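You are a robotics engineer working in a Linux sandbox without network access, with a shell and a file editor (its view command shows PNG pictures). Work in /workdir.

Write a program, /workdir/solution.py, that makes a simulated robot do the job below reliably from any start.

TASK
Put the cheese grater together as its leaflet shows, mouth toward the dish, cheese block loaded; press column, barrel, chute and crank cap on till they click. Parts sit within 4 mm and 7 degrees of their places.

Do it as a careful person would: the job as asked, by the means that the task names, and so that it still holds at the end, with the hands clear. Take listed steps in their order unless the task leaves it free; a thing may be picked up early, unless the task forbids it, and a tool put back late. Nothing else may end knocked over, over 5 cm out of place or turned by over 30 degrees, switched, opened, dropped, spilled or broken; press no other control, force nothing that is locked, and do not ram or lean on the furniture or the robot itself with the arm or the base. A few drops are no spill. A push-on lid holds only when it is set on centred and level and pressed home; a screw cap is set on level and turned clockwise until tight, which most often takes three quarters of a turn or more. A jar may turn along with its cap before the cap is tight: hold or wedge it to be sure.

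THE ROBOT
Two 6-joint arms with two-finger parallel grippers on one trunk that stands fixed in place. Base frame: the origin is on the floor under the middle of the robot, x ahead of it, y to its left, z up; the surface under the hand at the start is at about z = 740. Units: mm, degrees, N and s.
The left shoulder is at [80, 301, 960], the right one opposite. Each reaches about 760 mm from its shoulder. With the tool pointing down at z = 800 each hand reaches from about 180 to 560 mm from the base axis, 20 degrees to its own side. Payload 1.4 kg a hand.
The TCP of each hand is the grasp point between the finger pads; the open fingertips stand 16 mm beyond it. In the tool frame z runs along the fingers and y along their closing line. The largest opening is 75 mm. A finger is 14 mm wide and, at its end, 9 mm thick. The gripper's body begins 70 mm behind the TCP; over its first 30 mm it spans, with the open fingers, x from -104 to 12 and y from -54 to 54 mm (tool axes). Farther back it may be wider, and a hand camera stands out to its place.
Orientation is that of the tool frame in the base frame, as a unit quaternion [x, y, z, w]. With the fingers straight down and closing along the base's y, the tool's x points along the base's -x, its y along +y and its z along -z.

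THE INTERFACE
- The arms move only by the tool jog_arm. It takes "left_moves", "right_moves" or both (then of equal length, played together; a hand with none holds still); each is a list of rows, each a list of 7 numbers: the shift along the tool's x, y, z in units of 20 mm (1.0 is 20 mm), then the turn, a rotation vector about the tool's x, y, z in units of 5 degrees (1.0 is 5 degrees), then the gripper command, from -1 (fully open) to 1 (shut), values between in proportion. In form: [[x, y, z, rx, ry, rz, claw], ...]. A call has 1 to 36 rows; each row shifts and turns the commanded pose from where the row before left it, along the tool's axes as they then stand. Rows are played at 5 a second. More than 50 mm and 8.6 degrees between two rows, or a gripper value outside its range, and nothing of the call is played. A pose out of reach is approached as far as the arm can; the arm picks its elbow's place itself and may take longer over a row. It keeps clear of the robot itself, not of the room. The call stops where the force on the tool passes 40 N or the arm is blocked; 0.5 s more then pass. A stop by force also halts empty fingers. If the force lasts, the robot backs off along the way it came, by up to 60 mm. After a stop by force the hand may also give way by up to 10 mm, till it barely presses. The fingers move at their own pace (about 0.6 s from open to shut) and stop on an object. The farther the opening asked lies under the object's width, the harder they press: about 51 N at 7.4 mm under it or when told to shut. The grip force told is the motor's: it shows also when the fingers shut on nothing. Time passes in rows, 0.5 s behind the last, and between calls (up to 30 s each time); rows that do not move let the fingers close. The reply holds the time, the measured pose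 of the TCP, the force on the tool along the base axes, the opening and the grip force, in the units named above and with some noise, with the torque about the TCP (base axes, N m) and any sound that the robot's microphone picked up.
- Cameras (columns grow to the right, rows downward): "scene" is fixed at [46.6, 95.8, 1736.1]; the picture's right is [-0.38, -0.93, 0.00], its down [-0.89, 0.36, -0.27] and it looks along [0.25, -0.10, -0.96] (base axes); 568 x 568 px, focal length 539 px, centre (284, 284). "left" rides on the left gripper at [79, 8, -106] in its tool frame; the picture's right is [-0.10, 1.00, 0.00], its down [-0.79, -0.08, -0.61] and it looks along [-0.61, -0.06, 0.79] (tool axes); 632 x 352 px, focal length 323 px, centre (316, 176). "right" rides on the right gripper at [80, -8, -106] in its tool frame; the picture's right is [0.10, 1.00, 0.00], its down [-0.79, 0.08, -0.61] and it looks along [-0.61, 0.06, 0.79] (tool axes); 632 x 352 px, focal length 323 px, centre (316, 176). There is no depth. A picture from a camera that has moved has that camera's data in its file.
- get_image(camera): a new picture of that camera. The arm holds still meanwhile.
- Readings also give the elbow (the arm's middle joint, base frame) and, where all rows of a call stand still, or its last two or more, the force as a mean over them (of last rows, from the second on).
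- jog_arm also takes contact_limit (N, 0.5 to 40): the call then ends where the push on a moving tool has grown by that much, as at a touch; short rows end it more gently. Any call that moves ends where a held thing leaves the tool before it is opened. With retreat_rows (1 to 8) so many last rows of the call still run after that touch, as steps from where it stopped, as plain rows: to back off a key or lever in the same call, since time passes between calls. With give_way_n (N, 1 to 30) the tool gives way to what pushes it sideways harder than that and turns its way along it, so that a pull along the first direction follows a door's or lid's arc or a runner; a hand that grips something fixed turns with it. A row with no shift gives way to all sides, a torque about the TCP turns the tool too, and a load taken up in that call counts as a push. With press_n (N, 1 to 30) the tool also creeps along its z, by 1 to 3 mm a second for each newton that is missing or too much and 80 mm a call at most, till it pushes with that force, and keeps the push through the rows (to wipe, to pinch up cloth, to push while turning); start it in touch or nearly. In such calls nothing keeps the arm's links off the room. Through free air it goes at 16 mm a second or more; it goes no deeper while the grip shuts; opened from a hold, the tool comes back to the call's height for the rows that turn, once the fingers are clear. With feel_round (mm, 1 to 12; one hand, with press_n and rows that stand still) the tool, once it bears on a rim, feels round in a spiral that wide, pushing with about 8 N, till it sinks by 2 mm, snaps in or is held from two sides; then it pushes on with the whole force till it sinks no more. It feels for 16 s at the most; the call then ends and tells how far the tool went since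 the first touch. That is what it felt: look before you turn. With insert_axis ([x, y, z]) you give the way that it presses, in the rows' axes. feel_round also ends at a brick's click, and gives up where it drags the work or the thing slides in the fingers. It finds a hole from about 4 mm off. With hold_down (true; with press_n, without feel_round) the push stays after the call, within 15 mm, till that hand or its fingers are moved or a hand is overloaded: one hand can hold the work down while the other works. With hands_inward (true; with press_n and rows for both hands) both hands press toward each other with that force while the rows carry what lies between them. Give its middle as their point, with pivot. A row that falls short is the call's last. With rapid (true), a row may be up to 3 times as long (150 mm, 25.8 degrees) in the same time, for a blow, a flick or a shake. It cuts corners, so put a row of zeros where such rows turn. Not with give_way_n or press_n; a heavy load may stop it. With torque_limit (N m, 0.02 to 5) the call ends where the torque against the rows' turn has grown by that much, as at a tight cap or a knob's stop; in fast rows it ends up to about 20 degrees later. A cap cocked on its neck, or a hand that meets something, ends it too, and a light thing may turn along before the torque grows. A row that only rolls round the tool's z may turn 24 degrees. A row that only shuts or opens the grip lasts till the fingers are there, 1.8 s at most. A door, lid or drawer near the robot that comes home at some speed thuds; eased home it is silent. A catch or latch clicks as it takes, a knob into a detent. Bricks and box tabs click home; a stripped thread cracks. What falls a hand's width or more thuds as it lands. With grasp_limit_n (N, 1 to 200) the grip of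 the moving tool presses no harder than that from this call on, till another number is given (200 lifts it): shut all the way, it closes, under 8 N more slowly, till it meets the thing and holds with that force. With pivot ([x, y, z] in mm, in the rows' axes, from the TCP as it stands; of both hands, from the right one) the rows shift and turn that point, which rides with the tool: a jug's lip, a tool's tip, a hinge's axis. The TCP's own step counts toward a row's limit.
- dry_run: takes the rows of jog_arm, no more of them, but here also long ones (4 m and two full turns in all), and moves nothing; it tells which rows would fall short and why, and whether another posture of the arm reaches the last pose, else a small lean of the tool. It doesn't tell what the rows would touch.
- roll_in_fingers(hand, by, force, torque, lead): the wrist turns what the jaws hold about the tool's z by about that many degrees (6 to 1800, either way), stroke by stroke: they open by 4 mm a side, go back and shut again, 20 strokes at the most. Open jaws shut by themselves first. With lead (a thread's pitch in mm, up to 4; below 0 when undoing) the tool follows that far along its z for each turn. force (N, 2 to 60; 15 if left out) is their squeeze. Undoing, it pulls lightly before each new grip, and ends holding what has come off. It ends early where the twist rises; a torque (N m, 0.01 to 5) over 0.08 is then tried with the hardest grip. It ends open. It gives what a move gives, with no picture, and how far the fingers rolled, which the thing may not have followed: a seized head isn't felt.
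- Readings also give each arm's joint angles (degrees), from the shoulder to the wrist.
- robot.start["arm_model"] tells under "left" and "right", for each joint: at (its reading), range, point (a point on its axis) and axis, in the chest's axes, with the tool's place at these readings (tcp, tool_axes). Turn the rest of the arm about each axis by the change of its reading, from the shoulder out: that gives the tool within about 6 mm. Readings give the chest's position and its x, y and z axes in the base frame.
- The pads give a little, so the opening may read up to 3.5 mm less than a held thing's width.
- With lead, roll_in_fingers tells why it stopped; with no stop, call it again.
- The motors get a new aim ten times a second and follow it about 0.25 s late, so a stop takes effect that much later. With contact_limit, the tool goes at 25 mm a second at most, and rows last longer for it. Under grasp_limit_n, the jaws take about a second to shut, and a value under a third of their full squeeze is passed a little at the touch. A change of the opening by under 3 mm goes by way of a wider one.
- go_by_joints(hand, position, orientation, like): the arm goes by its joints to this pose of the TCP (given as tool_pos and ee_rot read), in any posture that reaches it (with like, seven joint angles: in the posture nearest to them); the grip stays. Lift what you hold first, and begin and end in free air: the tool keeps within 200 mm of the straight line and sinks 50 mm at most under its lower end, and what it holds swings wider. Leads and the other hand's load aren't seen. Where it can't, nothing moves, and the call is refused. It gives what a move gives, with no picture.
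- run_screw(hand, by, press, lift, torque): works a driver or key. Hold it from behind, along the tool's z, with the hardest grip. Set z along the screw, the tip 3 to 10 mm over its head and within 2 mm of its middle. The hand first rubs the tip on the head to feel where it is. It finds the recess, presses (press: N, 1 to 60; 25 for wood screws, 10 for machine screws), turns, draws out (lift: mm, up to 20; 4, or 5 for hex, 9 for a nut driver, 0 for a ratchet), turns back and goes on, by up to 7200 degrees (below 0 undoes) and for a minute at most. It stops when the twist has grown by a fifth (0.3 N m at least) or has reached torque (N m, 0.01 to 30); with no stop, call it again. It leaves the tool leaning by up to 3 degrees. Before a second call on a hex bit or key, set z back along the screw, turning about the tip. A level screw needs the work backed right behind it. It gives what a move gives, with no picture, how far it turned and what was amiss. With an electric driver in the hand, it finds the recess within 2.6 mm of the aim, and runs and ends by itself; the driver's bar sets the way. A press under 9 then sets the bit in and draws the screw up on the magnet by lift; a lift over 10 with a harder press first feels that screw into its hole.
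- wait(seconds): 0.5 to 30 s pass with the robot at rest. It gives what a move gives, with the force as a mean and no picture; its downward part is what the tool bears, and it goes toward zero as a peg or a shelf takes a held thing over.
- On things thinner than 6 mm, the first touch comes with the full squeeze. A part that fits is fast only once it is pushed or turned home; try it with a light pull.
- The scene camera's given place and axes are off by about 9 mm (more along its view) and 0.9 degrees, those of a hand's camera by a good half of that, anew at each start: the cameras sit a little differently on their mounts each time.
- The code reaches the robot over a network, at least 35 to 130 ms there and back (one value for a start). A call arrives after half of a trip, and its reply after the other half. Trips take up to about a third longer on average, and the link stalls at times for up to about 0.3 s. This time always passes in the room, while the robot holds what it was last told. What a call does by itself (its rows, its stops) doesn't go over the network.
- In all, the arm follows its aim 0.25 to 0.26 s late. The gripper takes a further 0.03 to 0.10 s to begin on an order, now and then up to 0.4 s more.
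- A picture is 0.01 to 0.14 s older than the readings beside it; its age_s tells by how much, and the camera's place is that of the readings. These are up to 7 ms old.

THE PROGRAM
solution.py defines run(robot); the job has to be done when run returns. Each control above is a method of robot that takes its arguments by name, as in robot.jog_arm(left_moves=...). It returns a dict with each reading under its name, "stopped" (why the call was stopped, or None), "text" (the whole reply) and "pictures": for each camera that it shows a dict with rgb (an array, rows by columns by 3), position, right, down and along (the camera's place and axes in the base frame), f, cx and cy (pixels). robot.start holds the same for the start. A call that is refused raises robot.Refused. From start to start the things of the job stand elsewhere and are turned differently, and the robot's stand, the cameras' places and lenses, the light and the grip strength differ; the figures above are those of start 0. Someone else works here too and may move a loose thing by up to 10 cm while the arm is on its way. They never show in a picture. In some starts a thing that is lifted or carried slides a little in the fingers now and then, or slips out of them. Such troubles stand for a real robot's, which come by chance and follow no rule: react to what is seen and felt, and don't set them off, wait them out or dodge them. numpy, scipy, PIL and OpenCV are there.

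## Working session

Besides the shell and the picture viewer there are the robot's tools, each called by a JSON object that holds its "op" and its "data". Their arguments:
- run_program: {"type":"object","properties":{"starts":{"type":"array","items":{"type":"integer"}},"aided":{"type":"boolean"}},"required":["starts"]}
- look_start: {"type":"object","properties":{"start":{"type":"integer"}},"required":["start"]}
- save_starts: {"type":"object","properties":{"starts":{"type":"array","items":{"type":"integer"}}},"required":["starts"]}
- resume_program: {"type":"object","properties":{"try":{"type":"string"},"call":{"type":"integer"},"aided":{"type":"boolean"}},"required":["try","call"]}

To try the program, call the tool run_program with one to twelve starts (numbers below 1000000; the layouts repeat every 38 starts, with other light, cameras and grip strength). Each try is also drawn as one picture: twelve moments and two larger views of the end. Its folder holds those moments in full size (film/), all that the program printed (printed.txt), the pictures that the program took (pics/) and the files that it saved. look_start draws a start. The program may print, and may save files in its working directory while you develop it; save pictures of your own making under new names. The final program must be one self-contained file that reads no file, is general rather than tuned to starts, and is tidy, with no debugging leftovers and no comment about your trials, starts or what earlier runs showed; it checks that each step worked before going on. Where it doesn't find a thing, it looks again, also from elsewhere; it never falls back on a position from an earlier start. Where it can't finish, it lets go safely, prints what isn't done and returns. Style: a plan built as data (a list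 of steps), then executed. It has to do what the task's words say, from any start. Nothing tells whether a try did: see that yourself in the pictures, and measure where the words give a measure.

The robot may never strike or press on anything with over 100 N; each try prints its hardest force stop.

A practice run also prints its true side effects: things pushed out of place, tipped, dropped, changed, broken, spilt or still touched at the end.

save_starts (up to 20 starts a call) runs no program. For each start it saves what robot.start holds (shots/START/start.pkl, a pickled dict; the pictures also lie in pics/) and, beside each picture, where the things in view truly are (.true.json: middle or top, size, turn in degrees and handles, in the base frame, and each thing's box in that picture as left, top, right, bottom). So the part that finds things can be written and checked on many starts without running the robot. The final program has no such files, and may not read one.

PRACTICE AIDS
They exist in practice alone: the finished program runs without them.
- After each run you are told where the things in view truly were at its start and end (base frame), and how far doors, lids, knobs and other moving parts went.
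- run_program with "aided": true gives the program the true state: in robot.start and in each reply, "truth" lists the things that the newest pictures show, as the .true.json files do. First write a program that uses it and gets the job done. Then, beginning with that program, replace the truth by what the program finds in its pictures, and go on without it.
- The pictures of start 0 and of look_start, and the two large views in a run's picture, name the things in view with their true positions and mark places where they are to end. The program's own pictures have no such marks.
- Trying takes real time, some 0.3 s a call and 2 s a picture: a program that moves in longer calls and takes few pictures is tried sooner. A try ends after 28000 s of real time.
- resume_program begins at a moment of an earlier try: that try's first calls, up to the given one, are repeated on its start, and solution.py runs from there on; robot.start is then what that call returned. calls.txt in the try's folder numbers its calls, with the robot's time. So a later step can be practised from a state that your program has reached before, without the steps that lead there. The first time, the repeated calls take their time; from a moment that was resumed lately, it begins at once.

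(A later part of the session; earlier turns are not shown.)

```bash
cd /workdir; cat src/a_geometry.py src/b_shape.py src/c_parts.py
```

```text
# ---------------------------------------------------------------- poses
# A pose is a 4 x 4 matrix; a step is a shift (mm) and a rotation vector (degrees).

X, Y, Z = np.eye(3)
HERE = np.eye(4)
DOWN = np.diag([-1.0, 1.0, -1.0, 1.0])
TABLE = 740.0


def unit(v):
    v = np.asarray(v, float)
    return v / np.maximum(norm(v, axis=-1, keepdims=True), 1e-12)


def pose(position=(0, 0, 0), rotation=np.eye(3)):
    T = np.zeros(np.broadcast_shapes(np.shape(position)[:-1], np.shape(rotation)[:-2]) + (4, 4))
    T[..., :3, :3], T[..., :3, 3], T[..., 3, 3] = rotation, position, 1
    return T


def turning(vectors):
    matrices = Rotation.from_rotvec(np.radians(vectors).reshape(-1, 3)).as_matrix()
    return matrices.reshape(np.shape(vectors)[:-1] + (3, 3))


def shift(x=0.0, y=0.0, z=0.0):
    return pose(np.stack(np.broadcast_arrays(x, y, z), -1))


def spin(axis, degrees):
    return pose(rotation=turning(np.multiply.outer(degrees, axis)))


def apply(T, points):
    if np.ndim(points) == 1:
        return T[..., :3, :3] @ points + T[..., :3, 3]
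    return points @ np.swapaxes(T[..., :3, :3], -1, -2) + T[..., None, :3, 3]


def from_step(step):
    step = np.asarray(step, float)
    return pose(step[..., :3], turning(step[..., 3:]))


def to_step(T):
    return np.r_[T[:3, 3], np.degrees(Rotation.from_matrix(T[:3, :3]).as_rotvec())]


def apart(A, B):
    """Distance and angle between poses."""
    cosine = (np.sum(A[..., :3, :3] * B[..., :3, :3], (-1, -2)) - 1) / 2
    return norm(A[..., :3, 3] - B[..., :3, 3], axis=-1), np.degrees(np.arccos(np.clip(cosine, -1, 1)))


def adjoint(T):
    """Carries a small step from a frame into the frame in which that one has pose T."""
    R, p = T[:3, :3], T[:3, 3]
    A = np.zeros((6, 6))
    A[:3, :3] = A[3:, 3:] = R
    A[:3, 3:] = np.radians(np.cross(p, R.T).T)
    return A


def standing(x, y, yaw):
    return shift(x, y, TABLE) @ spin(Z, yaw)


def yaw_of(T):
    return np.degrees(np.arctan2(T[..., 1, 0], T[..., 0, 0]))


def spokes(count):
    return apply(spin(Z, np.arange(count) * 360 / count), X)


def grid(*axes):
    return np.stack(np.meshgrid(*axes, indexing="ij"), -1).reshape(-1, len(axes))


# ---------------------------------------------------------------- the arms' linkage

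SIDES = {"left": 1, "right": -1}
LOWEST = np.array([-148.0, -88, 2, -88, 2, -118])
HIGHEST = np.array([173.0, 118, 175, 88, 178, 118])
UPPER_ARM, FOREARM, WRIST, HAND = np.array([[0, 0, 264], [-60, 0, 245], [0, 0, 74], [44, 0, 166.3]])


def shoulder(side):
    return np.array([60.0, 300.0 * side, 960.0])


def joint_axes(side):
    return np.array([-side * Z, Y, Y, Y, -side * X, -side * Z])


def linkage(side, q):
    """The frames of the six joints and of the TCP at these joint angles."""
    T, frames = HERE, []
    angles = np.moveaxis(q - np.array([0, 0, 0, 0, 90, 0]), -1, 0)
    for link, axis, angle in zip((shoulder(side), 20 * X, UPPER_ARM, FOREARM, WRIST, 0 * X), joint_axes(side), angles):
        T = T @ pose(link, turning(np.multiply.outer(angle, axis)))
        frames.append(T)
    return frames + [T @ pose(HAND)]


def joints_for(side, T):
    """The joint angles that put the TCP at T; not a number where it is out of reach."""
    wrist = apply(T, -HAND) - shoulder(side)
    swing = np.arctan2(wrist[..., 1], wrist[..., 0])
    M = turning(np.multiply.outer(-np.degrees(swing), Z)) @ T[..., :3, :3]
    lean = np.arcsin(np.clip(-M[..., 1, 2], -1, 1))
    pitch = (np.arctan2(M[..., 0, 2], M[..., 2, 2]) + 1) % (2 * np.pi) - 1
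    roll = np.arctan2(M[..., 1, 0], M[..., 1, 1])
    out = norm(wrist[..., :2], axis=-1) - 20 - WRIST[2] * np.sin(pitch)
    up = wrist[..., 2] - WRIST[2] * np.cos(pitch)
    a, b = norm(UPPER_ARM), norm(FOREARM)
    cosine = (out ** 2 + up ** 2 - a * a - b * b) / (2 * a * b)
    bend = np.arccos(np.where(np.abs(cosine) < 1, cosine, np.nan))
    lift = np.arctan2(out, up) - np.arctan2(b * np.sin(bend), a + b * cosine)
    elbow = bend - np.arctan2(FOREARM[0], FOREARM[2])
    angles = [-side * swing, lift, elbow, pitch - lift - elbow, np.pi / 2 - side * lean, -side * roll]
    return np.degrees(np.stack(angles, -1))


def leeway(q):
    """Degrees left to the nearest joint stop, or to an arm that is stretched or a wrist that is lined up."""
    room = np.minimum(q - LOWEST - [0, 0, 24, 0, 8, 0], HIGHEST - q - [0, 0, 0, 0, 8, 0])
    return np.nan_to_num(room.min(-1), nan=-99)
# ---------------------------------------------------------------- shapes

class Shape:
    """A rigid thing as a camera sees it: solids that hide, and edges that show."""

    SPACING = 2.0

    def __init__(self):
        self.solids = []
        self.creases = []
        self.cones = []
        self.blocks = []

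    def crease(self, points, tangents, normal_a, normal_b, bevel):
        """A rounded convex edge between two faces; with a bevel of 0, any sharp edge."""
        points = np.asarray(points, float)
        t, a, b = (np.broadcast_to(unit(v), points.shape) for v in (tangents, normal_a, normal_b))
        centres = points - bevel * (a + b) / (1 + np.sum(a * b, 1, keepdims=True))
        self.creases.append(np.c_[centres, t, a, b, np.full(len(points), bevel)])

    def line(self, p, q, normal_a, normal_b, bevel):
        length = norm(q - p)
        count = max(1, int((length - 2 * bevel) / self.SPACING - 0.37))
        shares = 0.5 + (np.arange(count) - (count - 1) / 2) * min(self.SPACING / length, 1 / count)
        self.crease(p + shares[:, None] * (q - p), q - p, normal_a, normal_b, bevel)

    def prism(self, levels, at=HERE, bevel=0.6, hole=None, stands=False, rims=None):
        """A solid with rectangular sections (half x, half y, z), and a straight hole (half x, half y)."""
        signs = np.array([[1, -1], [1, 1], [-1, 1], [-1, -1]])
        loops = [apply(at, np.c_[signs * (hx, hy), np.full(4, z)]) for hx, hy, z in levels]
        up = at[:3, 2]
        sides = [[unit(np.cross(low[(k + 1) % 4] - low[k], high[k] - low[k])) for k in range(4)]
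                 for low, high in zip(loops, loops[1:])]
        faces = [[-up] * 4] + sides + [[up] * 4]
        for i, loop in enumerate(loops):
            for k in range(4):
                if i == 0 and stands:
                    self.line(loop[k], loop[(k + 1) % 4], up, faces[1][k], 0.0)
                elif rims is None or i in rims:
                    self.line(loop[k], loop[(k + 1) % 4], faces[i][k], faces[i + 1][k], bevel)
                if i < len(sides) and norm(loops[i + 1][k] - loop[k]) > 4:
                    self.line(loop[k], loops[i + 1][k], sides[i][k - 1], sides[i][k], bevel)
        holes = []
        if hole:
            bottom, top = levels[0][2], levels[-1][2]
            rim = apply(at, np.c_[signs * hole, np.full(4, top)])
            for k in range(4):
                self.line(rim[k], rim[(k + 1) % 4], up, -unit(np.cross(rim[(k + 1) % 4] - rim[k], up)), bevel)
            holes = [apply(at, [[*(s * hole), z] for s in signs for z in (bottom - 1, top + 1)])]
        self.solid(np.vstack(loops), holes)
        self.block(at, np.max(levels, 0)[:2], [level[2] for level in levels])

    def lathe(self, profile, at=HERE, bevel=0.6, rims=None, bore=None, smooth=None):
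        """A turned solid. Its profile (radius, z) runs outward, up, and in again; a bore is a convex profile."""
        profile = np.array(profile, float)
        steps = unit(np.diff(profile, axis=0))
        normals = np.c_[steps[:, 1], -steps[:, 0]]
        for i in range(1, len(profile) - 1) if rims is None else rims:
            radius, z = profile[i]
            count = max(8, int(2 * np.pi * radius / self.SPACING + 0.37))
            angles = np.arange(count) * 2 * np.pi / count
            out = np.c_[np.cos(angles), np.sin(angles), np.zeros(count)] @ at[:3, :3].T
            a, b = (out * n[0] + at[:3, 2] * n[1] for n in normals[i - 1:i + 1])
            convex = steps[i - 1, 0] * steps[i, 1] - steps[i - 1, 1] * steps[i, 0] > 0
            self.crease(apply(at, Z * z) + radius * out, np.cross(at[:3, 2], out), a, b, bevel * convex)
        for i in range(len(steps)) if smooth is None else smooth:
            if steps[i, 1] > 0.5:
                count = max(1, int((profile[i + 1, 1] - profile[i, 1]) / self.SPACING - 0.37))
                for share in (np.arange(count) + 0.5) / count:
                    radius, z = profile[i] + share * (profile[i + 1] - profile[i])
                    self.cones.append(np.r_[apply(at, Z * z), at[:3, 2], radius, normals[i]])
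        self.solid(self.swept(profile, at), [self.swept(np.array(bore, float), at, 1.01)] if bore else [])
        self.block(at, np.max(profile, 0)[:1], profile[:, 1])

    @staticmethod
    def swept(profile, at, scale=1.0):
        angles = np.arange(20) * np.pi / 10
        return apply(at, [[scale * r * np.cos(a), scale * r * np.sin(a), z] for r, z in profile for a in angles])

    def solid(self, corners, holes=()):
        planes = [np.unique(ConvexHull(c).equations.round(5), axis=0) for c in (corners, *holes)]
        self.solids.append((corners[ConvexHull(corners).vertices], planes))

    def block(self, at, widths, heights):
        """A box (two half widths) or a cylinder (a radius) to keep clear of."""
        self.blocks.append((inv(at @ shift(z=(min(heights) + max(heights)) / 2)), np.r_[widths, np.ptp(heights) / 2]))

    def distance(self, points):
        nearest = np.full(points.shape[:-1], np.inf)
        for into, half in self.blocks:
            x, y, z = np.moveaxis(np.abs(apply(into, points)), -1, 0)
            beyond = np.stack([x, y, z] if len(half) == 3 else [np.hypot(x, y), z], -1) - half
            nearest = np.minimum(nearest, norm(np.maximum(beyond, 0), axis=-1) + np.minimum(beyond.max(-1), 0))
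        return nearest

    def done(self):
        self.creases = np.vstack(self.creases)
        self.cones = np.array(self.cones).reshape(-1, 9)
        self.corners = np.vstack([corners for corners, _ in self.solids])
        self.middle = (self.corners.min(0) + self.corners.max(0)) / 2
        self.radius = norm(self.corners - self.middle, axis=1).max()
        self.balls = np.c_[self.creases[::5, :3], np.zeros(len(self.creases[::5]))]
        return self

    def edges(self, eye):
        """Points, tangents and steps off the surface of the edges seen from `eye`; which face it; which are outlines."""
        c, t, a, b, bevel = np.split(self.creases, [3, 6, 9, 12], axis=1)
        ray = unit(eye - c)
        front_a, front_b = np.sum(a * ray, 1) > 0, np.sum(b * ray, 1) > 0
        outline = front_a != front_b
        across = unit(np.cross(t, ray))
        across *= np.sign(np.sum(across * (a + b), 1, keepdims=True))
        normal = np.where(outline[:, None], across, unit(a + b))
        found = [(c + bevel * normal, t, normal * (0.5 + 0.45 * bevel), front_a | front_b, outline)]
        centre, axis, radius, slope = np.split(self.cones, [3, 6, 7], axis=1)
        along = np.sum((eye - centre) * axis, 1, keepdims=True)
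        out = eye - centre - along * axis
        reach = np.maximum(norm(out, axis=1, keepdims=True), 1e-6)
        cosine = (radius - along * slope[:, 1:] / slope[:, :1]) / reach
        shows = np.abs(cosine[:, 0]) < 0.98
        cosine = np.clip(cosine, -1, 1)
        for side in (1, -1):
            spoke = (cosine * out + side * np.sqrt(1 - cosine ** 2) * np.cross(axis, out)) / reach
            found.append((centre + radius * spoke, slope[:, :1] * axis - slope[:, 1:] * spoke,
                          0.5 * (slope[:, :1] * spoke + slope[:, 1:] * axis), shows, np.ones(len(centre), bool)))
        return [np.concatenate(column) for column in zip(*found)]

    def hides(self, eye, points, swell=0.0):
        """Which points lie behind this shape, seen from `eye`."""
        rays = points - eye
        hidden = np.zeros(len(points), bool)
        near = norm(np.cross(unit(rays), self.middle - eye), axis=1) < self.radius + swell
        if not near.any():
            return hidden
        rays = rays[near]
        thin = 0.3 / norm(rays, axis=1)
        for _, (outer, *holes) in self.solids:
            enter, leave = self.crossing(outer, eye, rays, swell)
            enter, leave = np.maximum(enter, 0), np.minimum(leave, 1)
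            length = leave - enter
            for hole in holes:
                first, last = self.crossing(hole, eye, rays, -swell)
                length = length - np.maximum(0, np.minimum(last, leave) - np.maximum(first, enter))
            hidden[near] |= length > thin
        return hidden

    @staticmethod
    def crossing(planes, eye, rays, swell):
        rate = rays @ planes[:, :3].T
        rate[rate == 0] = 1e-9
        share = (swell - planes[:, 3] - planes[:, :3] @ eye) / rate
        return np.where(rate < 0, share, -np.inf).max(1), np.where(rate > 0, share, np.inf).min(1)
# ---------------------------------------------------------------- the parts
# Each has its origin in the middle of the face that it stands on.

WOOD, RED, YELLOW, PALE, DARK, BLUE = range(6)


def catalogue():
    s = {name: Shape() for name in
         ("foot", "dish", "column", "barrel", "drum", "crank", "cap", "chute", "cheese", "pusher", "hopper", "square")}
    s["foot"].prism([(85, 50, 0), (85, 50, 17.1)], bevel=2.7)
    s["foot"].prism([(11, 11, 17.1), (11, 11, 33.7), (9, 9, 35.7)], shift(45), bevel=0.3, stands=True)
    s["foot"].lathe([(35, 17.1), (29.8, 17.1), (29.8, 13.1), (0, 13.1)], shift(-35.5), rims=[1])
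    s["dish"].lathe([(0, 0), (25.3, 0), (36, 34), (32.9, 34), (24.8, 4.8), (0, 4.8)], bevel=1.0,
                    bore=[(24.8, 4.8), (33.2, 35)])
    s["column"].prism([(17, 17, 0), (17, 17, 54)], bevel=0.7)
    s["column"].prism([(11, 11, 54), (11, 11, 67), (9, 9, 69)], bevel=0.3, stands=True)
    s["barrel"].lathe([(26.6, -27), (26.6, -32), (29.5, -32), (29.5, 32), (6.4, 32), (6.4, 28)],
                      shift(z=48) @ spin(Y, 90), bore=[(26.6, -33), (26.6, 28)])
    s["barrel"].prism([(19.8, 16.9, 68), (19.8, 16.9, 86)], shift(4), hole=(16.8, 13.9), rims=[1])
    s["barrel"].prism([(16.7, 16.2, 0), (16.7, 16.2, 28)], shift(4), rims=[0])
    s["drum"].lathe([(22.5, 9), (22.5, 0), (27.2, 0), (27.2, 9.7), (0, 9.7)])
    s["drum"].lathe([(0, 9.7), (25, 9.7), (25, 64.1), (25, 66.5), (22.7, 68.8), (0, 68.8)], bevel=0.3, rims=[2, 3, 4])
    s["drum"].lathe([(0, 68.8), (6, 68.8), (6, 76.3), (0, 76.3)])
    s["drum"].lathe([(0, 76.3), (4, 76.3), (4, 85), (0, 85)], rims=[], smooth=[])
    s["square"].prism([(4, 4, 76.3), (4, 4, 85)], bevel=0.3, stands=True)
    s["drum"].lathe([(0, 85), (3.4, 85), (3.4, 96), (0, 96)], bevel=1.0, rims=[2])
    s["crank"].prism([(11, 11, 0), (11, 11, 9.9)], shift(-25.2), hole=(4.4, 4.4))
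    s["crank"].prism([(25.5, 8.1, 0), (25.5, 8.1, 5.8)], shift(9.4), bevel=1.0)
    s["crank"].lathe([(0, 5.8), (5.3, 5.8), (10, 26.5), (8.5, 37.7), (0, 37.7)], shift(26.2), bevel=2.0, rims=[1, 3])
    s["cap"].lathe([(0, 0), (10.2, 0), (10.2, 14.7), (0, 14.7)], bevel=1.3)
    s["chute"].prism([(23.5, 20.4, 0), (23.5, 20.4, 42.8)], hole=(16.9, 13.9))
    s["cheese"].prism([(14.9, 11.9, 0), (14.9, 11.9, 35.9)], bevel=1.3)
    s["pusher"].prism([(15.8, 13.1, 0), (15.8, 13.1, 51.3)], rims=[0])
    s["pusher"].prism([(21.8, 18.8, 50.3), (21.8, 18.8, 61.6)], bevel=3.2)
    s["hopper"].lathe([(0, 0), (55, 0), (79, 60), (75, 60), (50, 3), (0, 3)], rims=[2, 3], smooth=[], bore=[(50, 3), (75.5, 61)])
    s["hopper"].block(shift(112), (40, 14), (0, 70))
    s["hopper"].block(HERE, [92], (0, 40))
    return {name: shape.done() for name, shape in s.items()}


# For each: its colours, the main one first; a level ring (x, y, z, radius) that shows the main colour;
# the turn after which it looks the same; the share of its edges that a picture should bear out.
LOOKS = {
    "foot": ((DARK, PALE, BLUE), (0, 0, 17, 28), 360, 0.62),
    "hopper": ((PALE, WOOD, DARK, BLUE), (0, 0, 60, 0), 1, 0.55),
    "barrel": ((RED, DARK), (0, 0, 55, 22), 360, 0.58),
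    "drum": ((PALE, WOOD, DARK), (0, 0, 69, 17), 1, 0.5),
    "dish": ((PALE, BLUE, DARK), (0, 0, 34, 22), 1, 0.55),
    "pusher": ((RED,), (0, 0, 58, 14), 180, 0.6),
    "chute": ((PALE, WOOD, DARK), (0, 0, 43, 19), 180, 0.58),
    "column": ((PALE, WOOD), (0, 0, 62, 8), 90, 0.48),
    "cheese": ((YELLOW,), (0, 0, 28, 8), 180, 0.67),
    "crank": ((RED, PALE), (26.2, 0, 30, 5), 360, 0.62),
    "cap": ((RED,), (0, 0, 12, 6), 1, 0.65),
}

# A finger's outline in the tool frame, from its inner face outward: along its back, and along the far edge of its pad.
FINGER_BACK = np.array([[6.6, 2.1, 14], [7.25, 2.3, 10], [7.45, 3.2, 4], [7.43, 4.67, -4], [7.34, 6.05, -12],
                        [7.77, 8.59, -20], [7.71, 12.08, -28], [7.75, 15.36, -36], [7.73, 18.73, -44], [8.03, 21.7, -52]])
FINGER_EDGE = np.array([[-5.19, 0, 14], [-9.94, 0, 10], [-15.22, 0, 4], [-21.02, 0, -4], [-25.93, 0, -12],
                        [-31.13, 0, -20], [-36.29, 0, -28], [-41.76, 0, -36], [-47.76, 0, -44]])
FINGER_TIP = np.array([[5.3, 0.3, 16], [5.3, 1.7, 16]])


def both_fingers(points, gap):
    return [(points + Y * gap / 2) * (1, side, 1) for side in (1, -1)]


def finger_shape(gap):
    shape = Shape()
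    for outline in (FINGER_BACK, FINGER_EDGE, FINGER_TIP):
        for points in both_fingers(outline, gap):
            for p, q in zip(points, points[1:]):
                shape.line(p, q, X, -Z, 0.0)
    shape.solid(grid((-9, -8), (0, 1), (-80, -79)))
    return shape.done()
```

```bash
cd /workdir; cat src/d_view.py src/e_belief.py src/f_scene.py
```

```text
# ---------------------------------------------------------------- pictures

OPPONENT = np.array([[0.33, 0.34, 0.33], [0.7, 0.0, -0.7], [0.6, -1.0, 0.4]], np.float32)


def grown(mask, pixels):
    return cv2.dilate(mask, cv2.getStructuringElement(cv2.MORPH_ELLIPSE, (2 * pixels + 1,) * 2))


class View:
    """One picture, its edge strengths, and what stands between the camera and the scene."""

    def __init__(self, rgb, f, centre):
        self.rgb, self.f, self.centre = np.ascontiguousarray(rgb), f, np.asarray(centre, float)
        self.size = np.array(rgb.shape[1::-1])
        smooth = cv2.GaussianBlur(self.rgb.astype(np.float32), (0, 0), 0.7)
        colour = smooth @ OPPONENT.T
        dx, dy = (cv2.Scharr(colour, cv2.CV_32F, *order) / 32 for order in ((1, 0), (0, 1)))
        light = cv2.GaussianBlur(smooth.max(2), (0, 0), 3) + 40
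        self.tensor = np.dstack([(dx * dx).sum(2), (dx * dy).sum(2), (dy * dy).sum(2)]) / light[..., None] ** 2
        self.blocked = np.pad(np.zeros(self.size[::-1] - 2, np.uint8), 1, constant_values=1)
        self.colours = self.sort_colours(np.log(smooth + 8))

    @staticmethod
    def sort_colours(logs):
        """Each pixel's colour, judged against the table's wood."""
        tints = np.dstack([logs[..., 0] - logs[..., 1], logs[..., 1] - logs[..., 2], logs[..., 1]])
        wood, some = np.array([0.25, 0.30, 4.9]), tints[::4, ::4].reshape(-1, 3)
        for width in (0.13, 0.09):
            alike = some[np.all(np.abs(some - wood) < (width, width, 0.8), 1)]
            if len(alike) > 400:
                wood = np.median(alike, 0)
        red, yellow, light = np.moveaxis(tints - wood, -1, 0)
        warmth = red + yellow
        tests = [red - 0.6 * yellow > 0.27, yellow > 0.22, warmth < -0.64,
                 (light < -0.9) | (light < -0.42) & (warmth < -0.22), warmth < -0.16]
        return np.select(tests, [RED, YELLOW, BLUE, DARK, PALE], WOOD).astype(np.uint8)

    def shrunk(self, times):
        def shrink(image):
            return cv2.resize(image, None, fx=1 / times, fy=1 / times, interpolation=cv2.INTER_AREA)
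        small = View(shrink(self.rgb), self.f / times, (self.centre + 0.5) / times - 0.5)
        small.blocked = shrink(self.blocked * 255)
        return small

    def silhouette(self, placed):
        mask = np.zeros_like(self.blocked)
        for shape, seen_at in placed:
            for corners, _ in shape.solids:
                points = apply(seen_at, corners)
                pixels = np.rint(self.project(points[points[:, 2] > 10])).astype(np.int32)
                if len(pixels) > 2:
                    cv2.fillConvexPoly(mask, cv2.convexHull(pixels), 1)
        return mask

    @staticmethod
    def at(image, pixels):
        u, v = (np.clip(pixels[..., k] + 0.5, 0, image.shape[1 - k] - 1).astype(np.intp) for k in (0, 1))
        return image[v, u]

    def block_fingers(self, tool_at, gap):
        """Leaves out the hand's own fingers and body."""
        outline = np.vstack([[[12, 26, -70], [9, 23, -60]], FINGER_BACK[::-1], FINGER_TIP[::-1], FINGER_EDGE, [[-95, 0, -70]]])
        plate = np.array([[12, 66, -70], [-104, 66, -70], [-104, -66, -70], [12, -66, -70]])
        for points in (*both_fingers(outline, gap), plate):
            cv2.fillPoly(self.blocked, [np.rint(self.project(apply(tool_at, points))).astype(np.int32)], 1)
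        self.blocked = grown(self.blocked, 4)

    def block_balls(self, balls):
        for *centre, radius in balls[balls[:, 2] > 0.5 * balls[:, 3] + 15]:
            rim = np.array(centre) + 1.15 * radius * unit(np.cross(centre, spokes(10)))
            pixels = np.rint(self.project(rim)).astype(np.int32)
            if radius > 0 and rim[:, 2].min() > 5:
                cv2.fillConvexPoly(self.blocked, cv2.convexHull(pixels), 1)

    def project(self, points):
        scale = self.f / np.maximum(points[..., 2], 1.0)
        return np.stack([points[..., 0] * scale + self.centre[0], points[..., 1] * scale + self.centre[1]], -1)

    def ray(self, pixels):
        flat = (np.asarray(pixels, float) - self.centre) / self.f
        return np.concatenate([flat, np.ones(flat.shape[:-1] + (1,))], -1)

    def free(self, pixels):
        return self.at(self.blocked, pixels) == 0

    def edginess(self, points, sighting):
        """How many of a sighting's edges lie on edges of the picture, for each set of places of its points."""
        pixels = self.project(points)
        strength = self.strength(pixels, sighting.normals) ** 2
        return (strength / (strength + 0.03 ** 2) * self.free(pixels)) @ np.where(sighting.outline, 1.0, 0.5)

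    def strength(self, pixels, normals):
        """How sharply the colour changes along the normals, less the change across them."""
        at = pixels.astype(np.float32)
        g = cv2.remap(self.tensor, at[..., 0], at[..., 1], cv2.INTER_LINEAR)
        nx, ny = normals[..., 0], normals[..., 1]
        along = g[..., 0] * nx * nx + 2 * g[..., 1] * nx * ny + g[..., 2] * ny * ny
        return np.sqrt(np.maximum(along - 2.5 * (g[..., 0] + g[..., 2] - along), 0))


class Sighting:
    """The edges of one shape in one picture, each with the picture's edges that lie near it."""

    def __init__(self, view, shape, seen_at, others=(), reach=6, most=400, whole=False):
        self.view = view
        eye = inv(seen_at)[:3, 3]
        points, tangents, outward, facing, outline = shape.edges(eye)
        there = apply(seen_at, points)
        pixels = view.project(there)
        along = view.project(there + tangents @ seen_at[:3, :3].T) - pixels
        index = np.flatnonzero(facing & (there[:, 2] > 20) & (norm(along, axis=1) * there[:, 2] > 0.3 * view.f))
        index = index[~shape.hides(eye, points[index] + outward[index])]
        possible = max(len(index), 1)
        index = index[whole | view.free(pixels[index])]
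        for other, other_at in others:
            back = inv(other_at)
            index = index[~other.hides(back[:3, 3], apply(back, there[index] + outward[index] @ seen_at[:3, :3].T))]
        self.share = len(index) / possible
        index = index[::len(index) // most + 1]
        self.points, self.outline = points[index], outline[index]
        self.origins = pixels[index]
        self.normals = unit(along[index]) @ np.array([[0, 1], [-1, 0]])
        self.offsets = self.peaks = np.zeros((len(index), 1))
        if len(index) and reach:
            self.search(reach)

    def search(self, reach):
        steps = np.arange(-reach - 1, reach + 1.01, 0.75)
        pixels = self.origins[:, None] + steps[:, None] * self.normals[:, None]
        s = self.view.strength(pixels, self.normals[:, None])
        low, mid, high = s[:, :-2], s[:, 1:-1], s[:, 2:]
        peak = (mid > low) & (mid >= high) & self.view.free(pixels[:, 1:-1])
        self.offsets = steps[1:-1] + 0.375 * np.clip((high - low) / np.maximum(2 * mid - low - high, 1e-9), -1, 1)
        self.peaks = peak * mid ** 2 / (mid ** 2 + 0.022 ** 2)

    def misses(self, seen_at):
        there = apply(seen_at, self.points)
        return there, self.offsets - np.sum((self.view.project(there) - self.origins) * self.normals, 1)[:, None]

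    def equations(self, seen_at, blur):
        """Per edge point: the rate of its picture place by a step of the shape, its miss, and its weight."""
        there, miss = self.misses(seen_at)
        likely = self.peaks * np.exp(-0.5 * (miss / blur) ** 2)
        total = likely.sum(1)
        weight = np.where(self.outline, 1.0, 0.6) * total / (total + 0.25)
        flat = there[:, :2] / there[:, 2:]
        push = np.c_[self.normals, -np.sum(self.normals * flat, 1)] * self.view.f / there[:, 2:] @ seen_at[:3, :3]
        return np.c_[push, np.radians(np.cross(self.points, push))], (likely * miss).sum(1) / (total + 1e-9), weight

    def support(self, seen_at):
        """The share of the visible edges that the picture bears out."""
        if not len(self.points):
            return 0.0
        hit = (self.peaks * np.exp(-0.5 * (self.misses(seen_at)[1] / 1.1) ** 2)).max(1)
        return np.average(hit, weights=np.where(self.outline, 1.0, 0.4))


class Match:
    """A shape's pose in a picture, fitted to the edges from a first guess."""

    STAGES = ((6, 2.5), (4, 1.3), (3, 0.8))

    def __init__(self, view, shape, expected, doubt, guess, others):
        self.seen_at, prior = guess, inv(doubt)
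        for reach, blur in self.STAGES:
            self.sighting = Sighting(view, shape, self.seen_at, others, reach)
            for _ in range(4):
                rates, miss, weight = self.sighting.equations(self.seen_at, blur)
                weighted = rates.T * weight / (3 * blur ** 2)
                self.information, self.pull = weighted @ rates, weighted @ miss
                off = to_step(inv(expected) @ self.seen_at)
                step = np.linalg.solve(prior + self.information, self.pull - prior @ off)
                self.seen_at = self.seen_at @ from_step(step)
                self.pull = self.pull - self.information @ step
        self.count = len(self.sighting.points)
        self.support = self.sighting.support(self.seen_at)
        self.surprise = off @ prior @ off
        self.merit = self.count * (self.support - 0.3) - self.surprise

    def evidence(self):
        """Information and pull, less what the shape's own small errors leave open."""
        ray = inv(self.seen_at)[:3, 3]
        errors = block_diag(0.12 ** 2 * np.eye(3) + 0.004 ** 2 * np.outer(ray, ray), 0.15 ** 2 * np.eye(3))
        damping = inv(np.eye(6) + self.information @ errors)
        return damping @ self.information, damping @ self.pull


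def guesses(view, shape, expected, doubt, others, count=3):
    """The poses that the edges favour, on a grid along the directions of most doubt, each with its merit."""
    sighting = Sighting(view, shape, expected, others, reach=0, most=90)
    if len(sighting.points) < 10:
        return []
    root = np.linalg.cholesky(doubt)
    _, spreads, axes = np.linalg.svd(sighting.equations(expected, 1.0)[0] @ root / np.sqrt(len(sighting.points)), False)
    spacing = max(1.5, (np.prod(6 * spreads[:4] + 1) / 6000) ** (1 / 3))
    ranges = [np.arange(-(3 * s // spacing), 3 * s // spacing + 1) * spacing / s for s in spreads[:4] + 1e-9]
    sigmas = grid(*ranges)
    sigmas = sigmas[norm(sigmas, axis=1) < 3.5]
    poses = expected @ from_step(sigmas @ axes[:4] @ root.T)
    merits = view.edginess(apply(poses, sighting.points), sighting) - 0.5 * np.sum(sigmas ** 2, 1)
    found = []
    while len(found) < count and merits.max() > -np.inf:
        best = merits.argmax()
        found.append((merits[best], poses[best]))
        merits[norm((sigmas - sigmas[best]) * spreads[:4], axis=1) < 4] = -np.inf
    return found


def best_match(view, shape, expected, doubt, others):
    found = guesses(view, shape, expected, doubt, others)
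    matches = [Match(view, shape, expected, doubt, guess, others) for merit, guess in found if merit >= 0.8 * found[0][0]]
    return max(matches, key=lambda match: match.merit, default=None)


def colours_fit(view, part, seen_at, others):
    """The shares of the part's own colours inside its outline, of its main colour round it, and of wood round it."""
    inside = view.silhouette([(part.shape, seen_at)])
    free = (view.blocked == 0) & (view.silhouette(others) == 0)
    within = view.colours[free & (grown(1 - inside, 2) == 0)]
    around = view.colours[free & (grown(inside, 6) > grown(inside, 2))]
    if min(len(within), len(around)) < 20:
        return 1.0, 0.0, 1.0
    return np.isin(within, part.colours).mean(), np.mean(around == part.colours[0]), np.mean(around == WOOD)


def on_level(view, camera, pixels, height):
    """Where the rays through these pixels meet a level plane."""
    rays = view.ray(pixels) @ camera[:3, :3].T
    return camera[:3, 3] + rays * (height - camera[2, 3]) / np.minimum(rays[:, 2:], -1e-3)


def candidates(view, camera, part, rest, others, allowed):
    """Poses on the table, best first, where the part's mark has its colour and its edges are borne out."""
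    mark, radius, seen = apply(rest, part.mark[:3]), part.mark[3], inv(camera)
    scale = view.f / max(camera[2, 3] - TABLE, 140)
    times = int(np.clip(np.rint(part.shape.radius * scale / 36), 1, 3))
    small = view.shrunk(times)
    coloured = (view.colours == part.colours[0]) & (view.silhouette(others) == 0) & (view.blocked == 0)
    pixels = grid(*(np.arange(0, size, 1.5 * times) for size in view.size))
    pixels = pixels[view.at(cv2.blur(coloured.astype(np.float32), (int(3 * radius * scale) + 3,) * 2), pixels) > 0.12]
    spots = on_level(view, camera, pixels, TABLE + mark[2])
    ring = apply(spin(Z, np.arange(0, 360, 30)), X)
    spots = spots[allowed(spots)]
    spots = spots[view.at(coloured, view.project(apply(seen, spots[:, None] + radius * ring))).mean(1) > 0.55]
    around = view.project(apply(seen, spots[:, None] - Z * mark[2] + (part.shape.radius + 6) * ring))
    spots = spots[(view.at(view.colours, around) == WOOD).mean(1) > 0.35]
    found = []
    while len(spots):
        near = norm(spots - spots[0], axis=1) < 50 * times
        group, spots, tries = spots[near], spots[~near], []
        middle = group.mean(0)
        for yaw in np.arange(0, part.period if rest is HERE else 360, 7.5):
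            there = pose(middle) @ spin(Z, yaw) @ pose(-mark) @ rest
            sighting = Sighting(small, part.shape, seen @ there, reach=0, most=60, whole=True)
            places = apply(seen @ there, sighting.points) + ((group - middle) @ seen[:3, :3].T)[:, None]
            merits = small.edginess(places, sighting) / (len(sighting.points) + 1)
            tries.append((merits.max(), pose(group[merits.argmax()] - middle) @ there))
        found += sorted(tries, key=lambda entry: -entry[0])[:4]
    return [there for merit, there in sorted(found, key=lambda entry: -entry[0])[:7] if merit > 0.35]
# ---------------------------------------------------------------- what the robot believes

def spread(*deviations):
    return np.diag(np.square(deviations, dtype=float))


class Belief:
    """A Kalman filter over the errors of the arms, the cameras' mounts and the poses of the things."""

    def __init__(self):
        self.members, self.cov = [], np.zeros((0, 0))

    def enrol(self, member, spreads):
        self.members.append(member)
        self.cov = block_diag(self.cov, spread(*spreads))
        return slice(len(self.cov) - len(spreads), len(self.cov))

    def dismiss(self, member):
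        """Takes out the member that was enrolled last."""
        self.members.remove(member)
        self.cov = self.cov[:member.slot.start, :member.slot.start]

    def forget(self, slot, doubt, kept=0.0):
        """Keeps only a share of what is known of these entries, and adds doubt."""
        self.cov[slot] *= kept
        self.cov[:, slot] *= kept
        self.cov[slot, slot] += doubt

    def relation(self, viewer, body):
        """The pose of a body in the viewer's frame, and its rates by the entries of the filter."""
        seen_at = inv(viewer.world()) @ body.world()
        return seen_at, body.rates() - adjoint(inv(seen_at)) @ viewer.rates()

    def doubt(self, viewer, body):
        seen_at, rates = self.relation(viewer, body)
        return seen_at, rates @ self.cov @ rates.T

    def learn(self, viewer, body, seen_at, information, pull=np.zeros(6)):
        change = np.zeros(len(self.cov))
        for _ in range(3):
            expected, rates = self.relation(viewer, body)
            link = self.cov @ rates.T
            gain = link @ inv(np.eye(6) + information @ rates @ link)
            step = gain @ (pull + information @ (to_step(inv(expected) @ seen_at) + rates @ change)) - change
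            for member in self.members:
                member.nudge(step[member.slot])
            change += step
        self.cov -= gain @ information @ link.T
        self.cov = (self.cov + self.cov.T) / 2


class Body:
    """A thing with an uncertain pose: on the table, or borne by a hand or by another thing."""

    def __init__(self, belief):
        self.belief, self.bearer, self.local = belief, None, None
        self.slot = belief.enrol(self, np.ones(6))

    def put(self, bearer, local, doubt):
        self.bearer, self.local = bearer, local
        self.belief.forget(self.slot, doubt)

    def world(self):
        return self.bearer.world() @ self.local if self.bearer else self.local

    def rates(self):
        rates = adjoint(inv(self.local)) @ self.bearer.rates() if self.bearer else np.zeros((6, len(self.belief.cov)))
        rates[:, self.slot] += np.eye(6)
        return rates

    def nudge(self, step):
        if self.local is not None:
            self.local = self.local @ from_step(step)


class Part(Body):
    def __init__(self, belief, name, shape):
        super().__init__(belief)
        self.name, self.shape = name, shape
        self.colours, self.mark, self.period, self.support = LOOKS[name]
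        self.sightings = self.misses = 0

    def lay(self, there, distance, angle):
        """Puts it on the table, with doubt about its place and its turn."""
        into = adjoint(pose(rotation=there[:3, :3].T))
        self.put(None, there, into @ spread(distance, distance, 0.1, 0.1, 0.1, angle) @ into.T)


class Linkage:
    """Where a TCP truly is: the joints' readings, with the arm's stand, zeros, sag and play put right."""

    STAND, ZEROS, SAG, PLAY = (slice(k, k + 6) for k in (0, 6, 12, 18))
    USUAL = np.r_[0, 0, -1, 0, -0.65, 0, np.zeros(6), 0, 0.045, 0.03, 0.37, 0.22, 0, np.zeros(6)]
    SPREADS = np.array([[10, 5, 3, 0.4, 0.6, 0.3], [0.6, 0.7, 0.7, 2.5, 2, 2.2],
                        [0.01, 0.05, 0.05, 0.22, 0.22, 0.01], [0.1, 0.1, 0.1, 0.2, 0.2, 0.2]]).ravel()
    LINK_WEIGHTS = ((1, (0, 0, 132), 14.4), (2, (-30, 0, 122), 9.6), (3, (0, 0, 37), 4.6), (5, (0, 0, 56), 9.8))

    def __init__(self, belief, side):
        self.belief, self.side = belief, side
        self.errors, self.q, self.load = self.USUAL.copy(), np.zeros(6), np.zeros(6)
        self.slot = belief.enrol(self, self.SPREADS)
        self.nudge(0)

    def nudge(self, step):
        self.errors += step
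        self.stand = pose(shoulder(self.side)) @ from_step(self.errors[self.STAND]) @ pose(-shoulder(self.side))
        self.frames = self.frames_at(self.q)

    def moved_to(self, q):
        kept = np.exp(-np.abs(q - self.q).max() / 8)
        self.errors[self.PLAY] *= kept
        doubt = spread(*self.SPREADS[self.PLAY]) * (1 - kept ** 2)
        self.belief.forget(slice(self.slot.stop - 6, self.slot.stop), doubt, kept)
        self.q, self.load = q, self.load_at(q)
        self.nudge(0)

    def load_at(self, q):
        """The torque of the arm's own weight about each joint, N m."""
        frames = np.array(linkage(self.side, q))
        axes = np.einsum("kij,kj->ki", frames[:6, :3, :3], joint_axes(self.side))
        torques = np.zeros(6)
        for link, middle, weight in self.LINK_WEIGHTS:
            levers = apply(frames[link], middle) - frames[:link + 1, :3, 3]
            torques[:link + 1] += np.sum(np.cross(Z, levers) * axes[:link + 1], 1) * weight / 1000
        return torques

    def bend(self, load):
        return self.errors[self.ZEROS] + self.errors[self.SAG] * load + self.errors[self.PLAY]

    def frames_at(self, q):
        return [self.stand @ frame for frame in linkage(self.side, q + self.bend(self.load))]

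    def joints_at(self, T):
        """About what the joints read when the TCP truly is at T."""
        return joints_for(self.side, inv(self.stand) @ T) - self.bend(self.load)

    def reading_at(self, T):
        """What the TCP reads when it truly is at T."""
        q = self.joints_at(T)
        return linkage(self.side, q + self.bend(self.load) - self.bend(self.load_at(q)))[-1]

    def world(self):
        return self.frames[-1]

    def rates(self):
        into = inv(self.world())
        joints = np.array([adjoint(into @ frame)[:, 3:] @ axis for frame, axis in zip(self.frames, joint_axes(self.side))]).T
        rates = np.zeros((6, len(self.belief.cov)))
        rates[:, self.slot] = np.c_[adjoint(into @ pose(shoulder(self.side))), joints, joints * self.load, joints]
        return rates
# ---------------------------------------------------------------- the scene

class Scene:
    """Keeps track of the parts in the pictures of the hands' cameras."""

    def __init__(self):
        self.belief = Belief()
        shapes = catalogue()
        self.parts = {name: Part(self.belief, name, shapes[name]) for name in LOOKS}
        self.square = shapes["square"]

    def known(self):
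        return [part for part in self.parts.values() if part.local is not None]

    def study(self, view, camera, seek=()):
        """Brings the belief up to date with one picture; gives the matches of the parts that it shows."""
        def others(part):
            seen = inv(camera.world())
            return [(other.shape, seen @ other.world()) for other in self.known() if other is not part]

        def extent(part):
            return len(Sighting(view, part.shape, inv(camera.world()) @ part.world(), reach=0).points)

        matches = {}
        for part in sorted(filter(extent, self.known()), key=extent, reverse=True):
            match = best_match(view, part.shape, *self.belief.doubt(camera, part), others(part))
            if match is None or match.count < 20:
                continue
            coloured = colours_fit(view, part, match.seen_at, others(part))[0] > 0.6
            if coloured and match.support > part.support - 0.1 and match.surprise < 30:
                self.belief.learn(camera, part, match.seen_at, *match.evidence())
                part.sightings, part.misses, matches[part.name] = part.sightings + 1, 0, match
            elif match.sighting.share > 0.6:
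                part.misses += 1
                if part.bearer is None and (part.misses > 1 or part.sightings < 2 or not coloured):
                    part.local = None
        for part in self.parts.values():
            if part.name not in matches and (part.local is None or part.name in seek):
                match = self.find(view, camera, part, others(part))
                if match:
                    matches[part.name] = match
        return matches

    def find(self, view, camera, part, others):
        """Searches the whole picture for a part that is on the table."""
        def allowed(spots):
            return spots[:, 1] < -120 if part.name == "hopper" else spots[:, 1] > -300

        trial, best = Part(self.belief, part.name, part.shape), None
        for there in candidates(view, camera.world(), part, HERE, others, allowed):
            trial.lay(there, 5, 6)
            expected, doubt = self.belief.doubt(camera, trial)
            match = Match(view, part.shape, expected, doubt, expected, others)
            own, alike, wood = colours_fit(view, part, match.seen_at, others)
            sound = match.sighting.share > 0.65 and match.support > part.support and own > 0.7 and alike < 0.35 and wood > 0.3
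            DEBUG(part.name, there, match, own, alike, wood, sound)  # dev
            if sound and (best is None or match.support > best[0].support):
                best = match, there
        self.belief.dismiss(trial)
        if best:
            match, there = best
            part.lay(there, 10, 10)
            self.belief.learn(camera, part, match.seen_at, *match.evidence())
            part.sightings, part.misses = 1, 0
            return match
```

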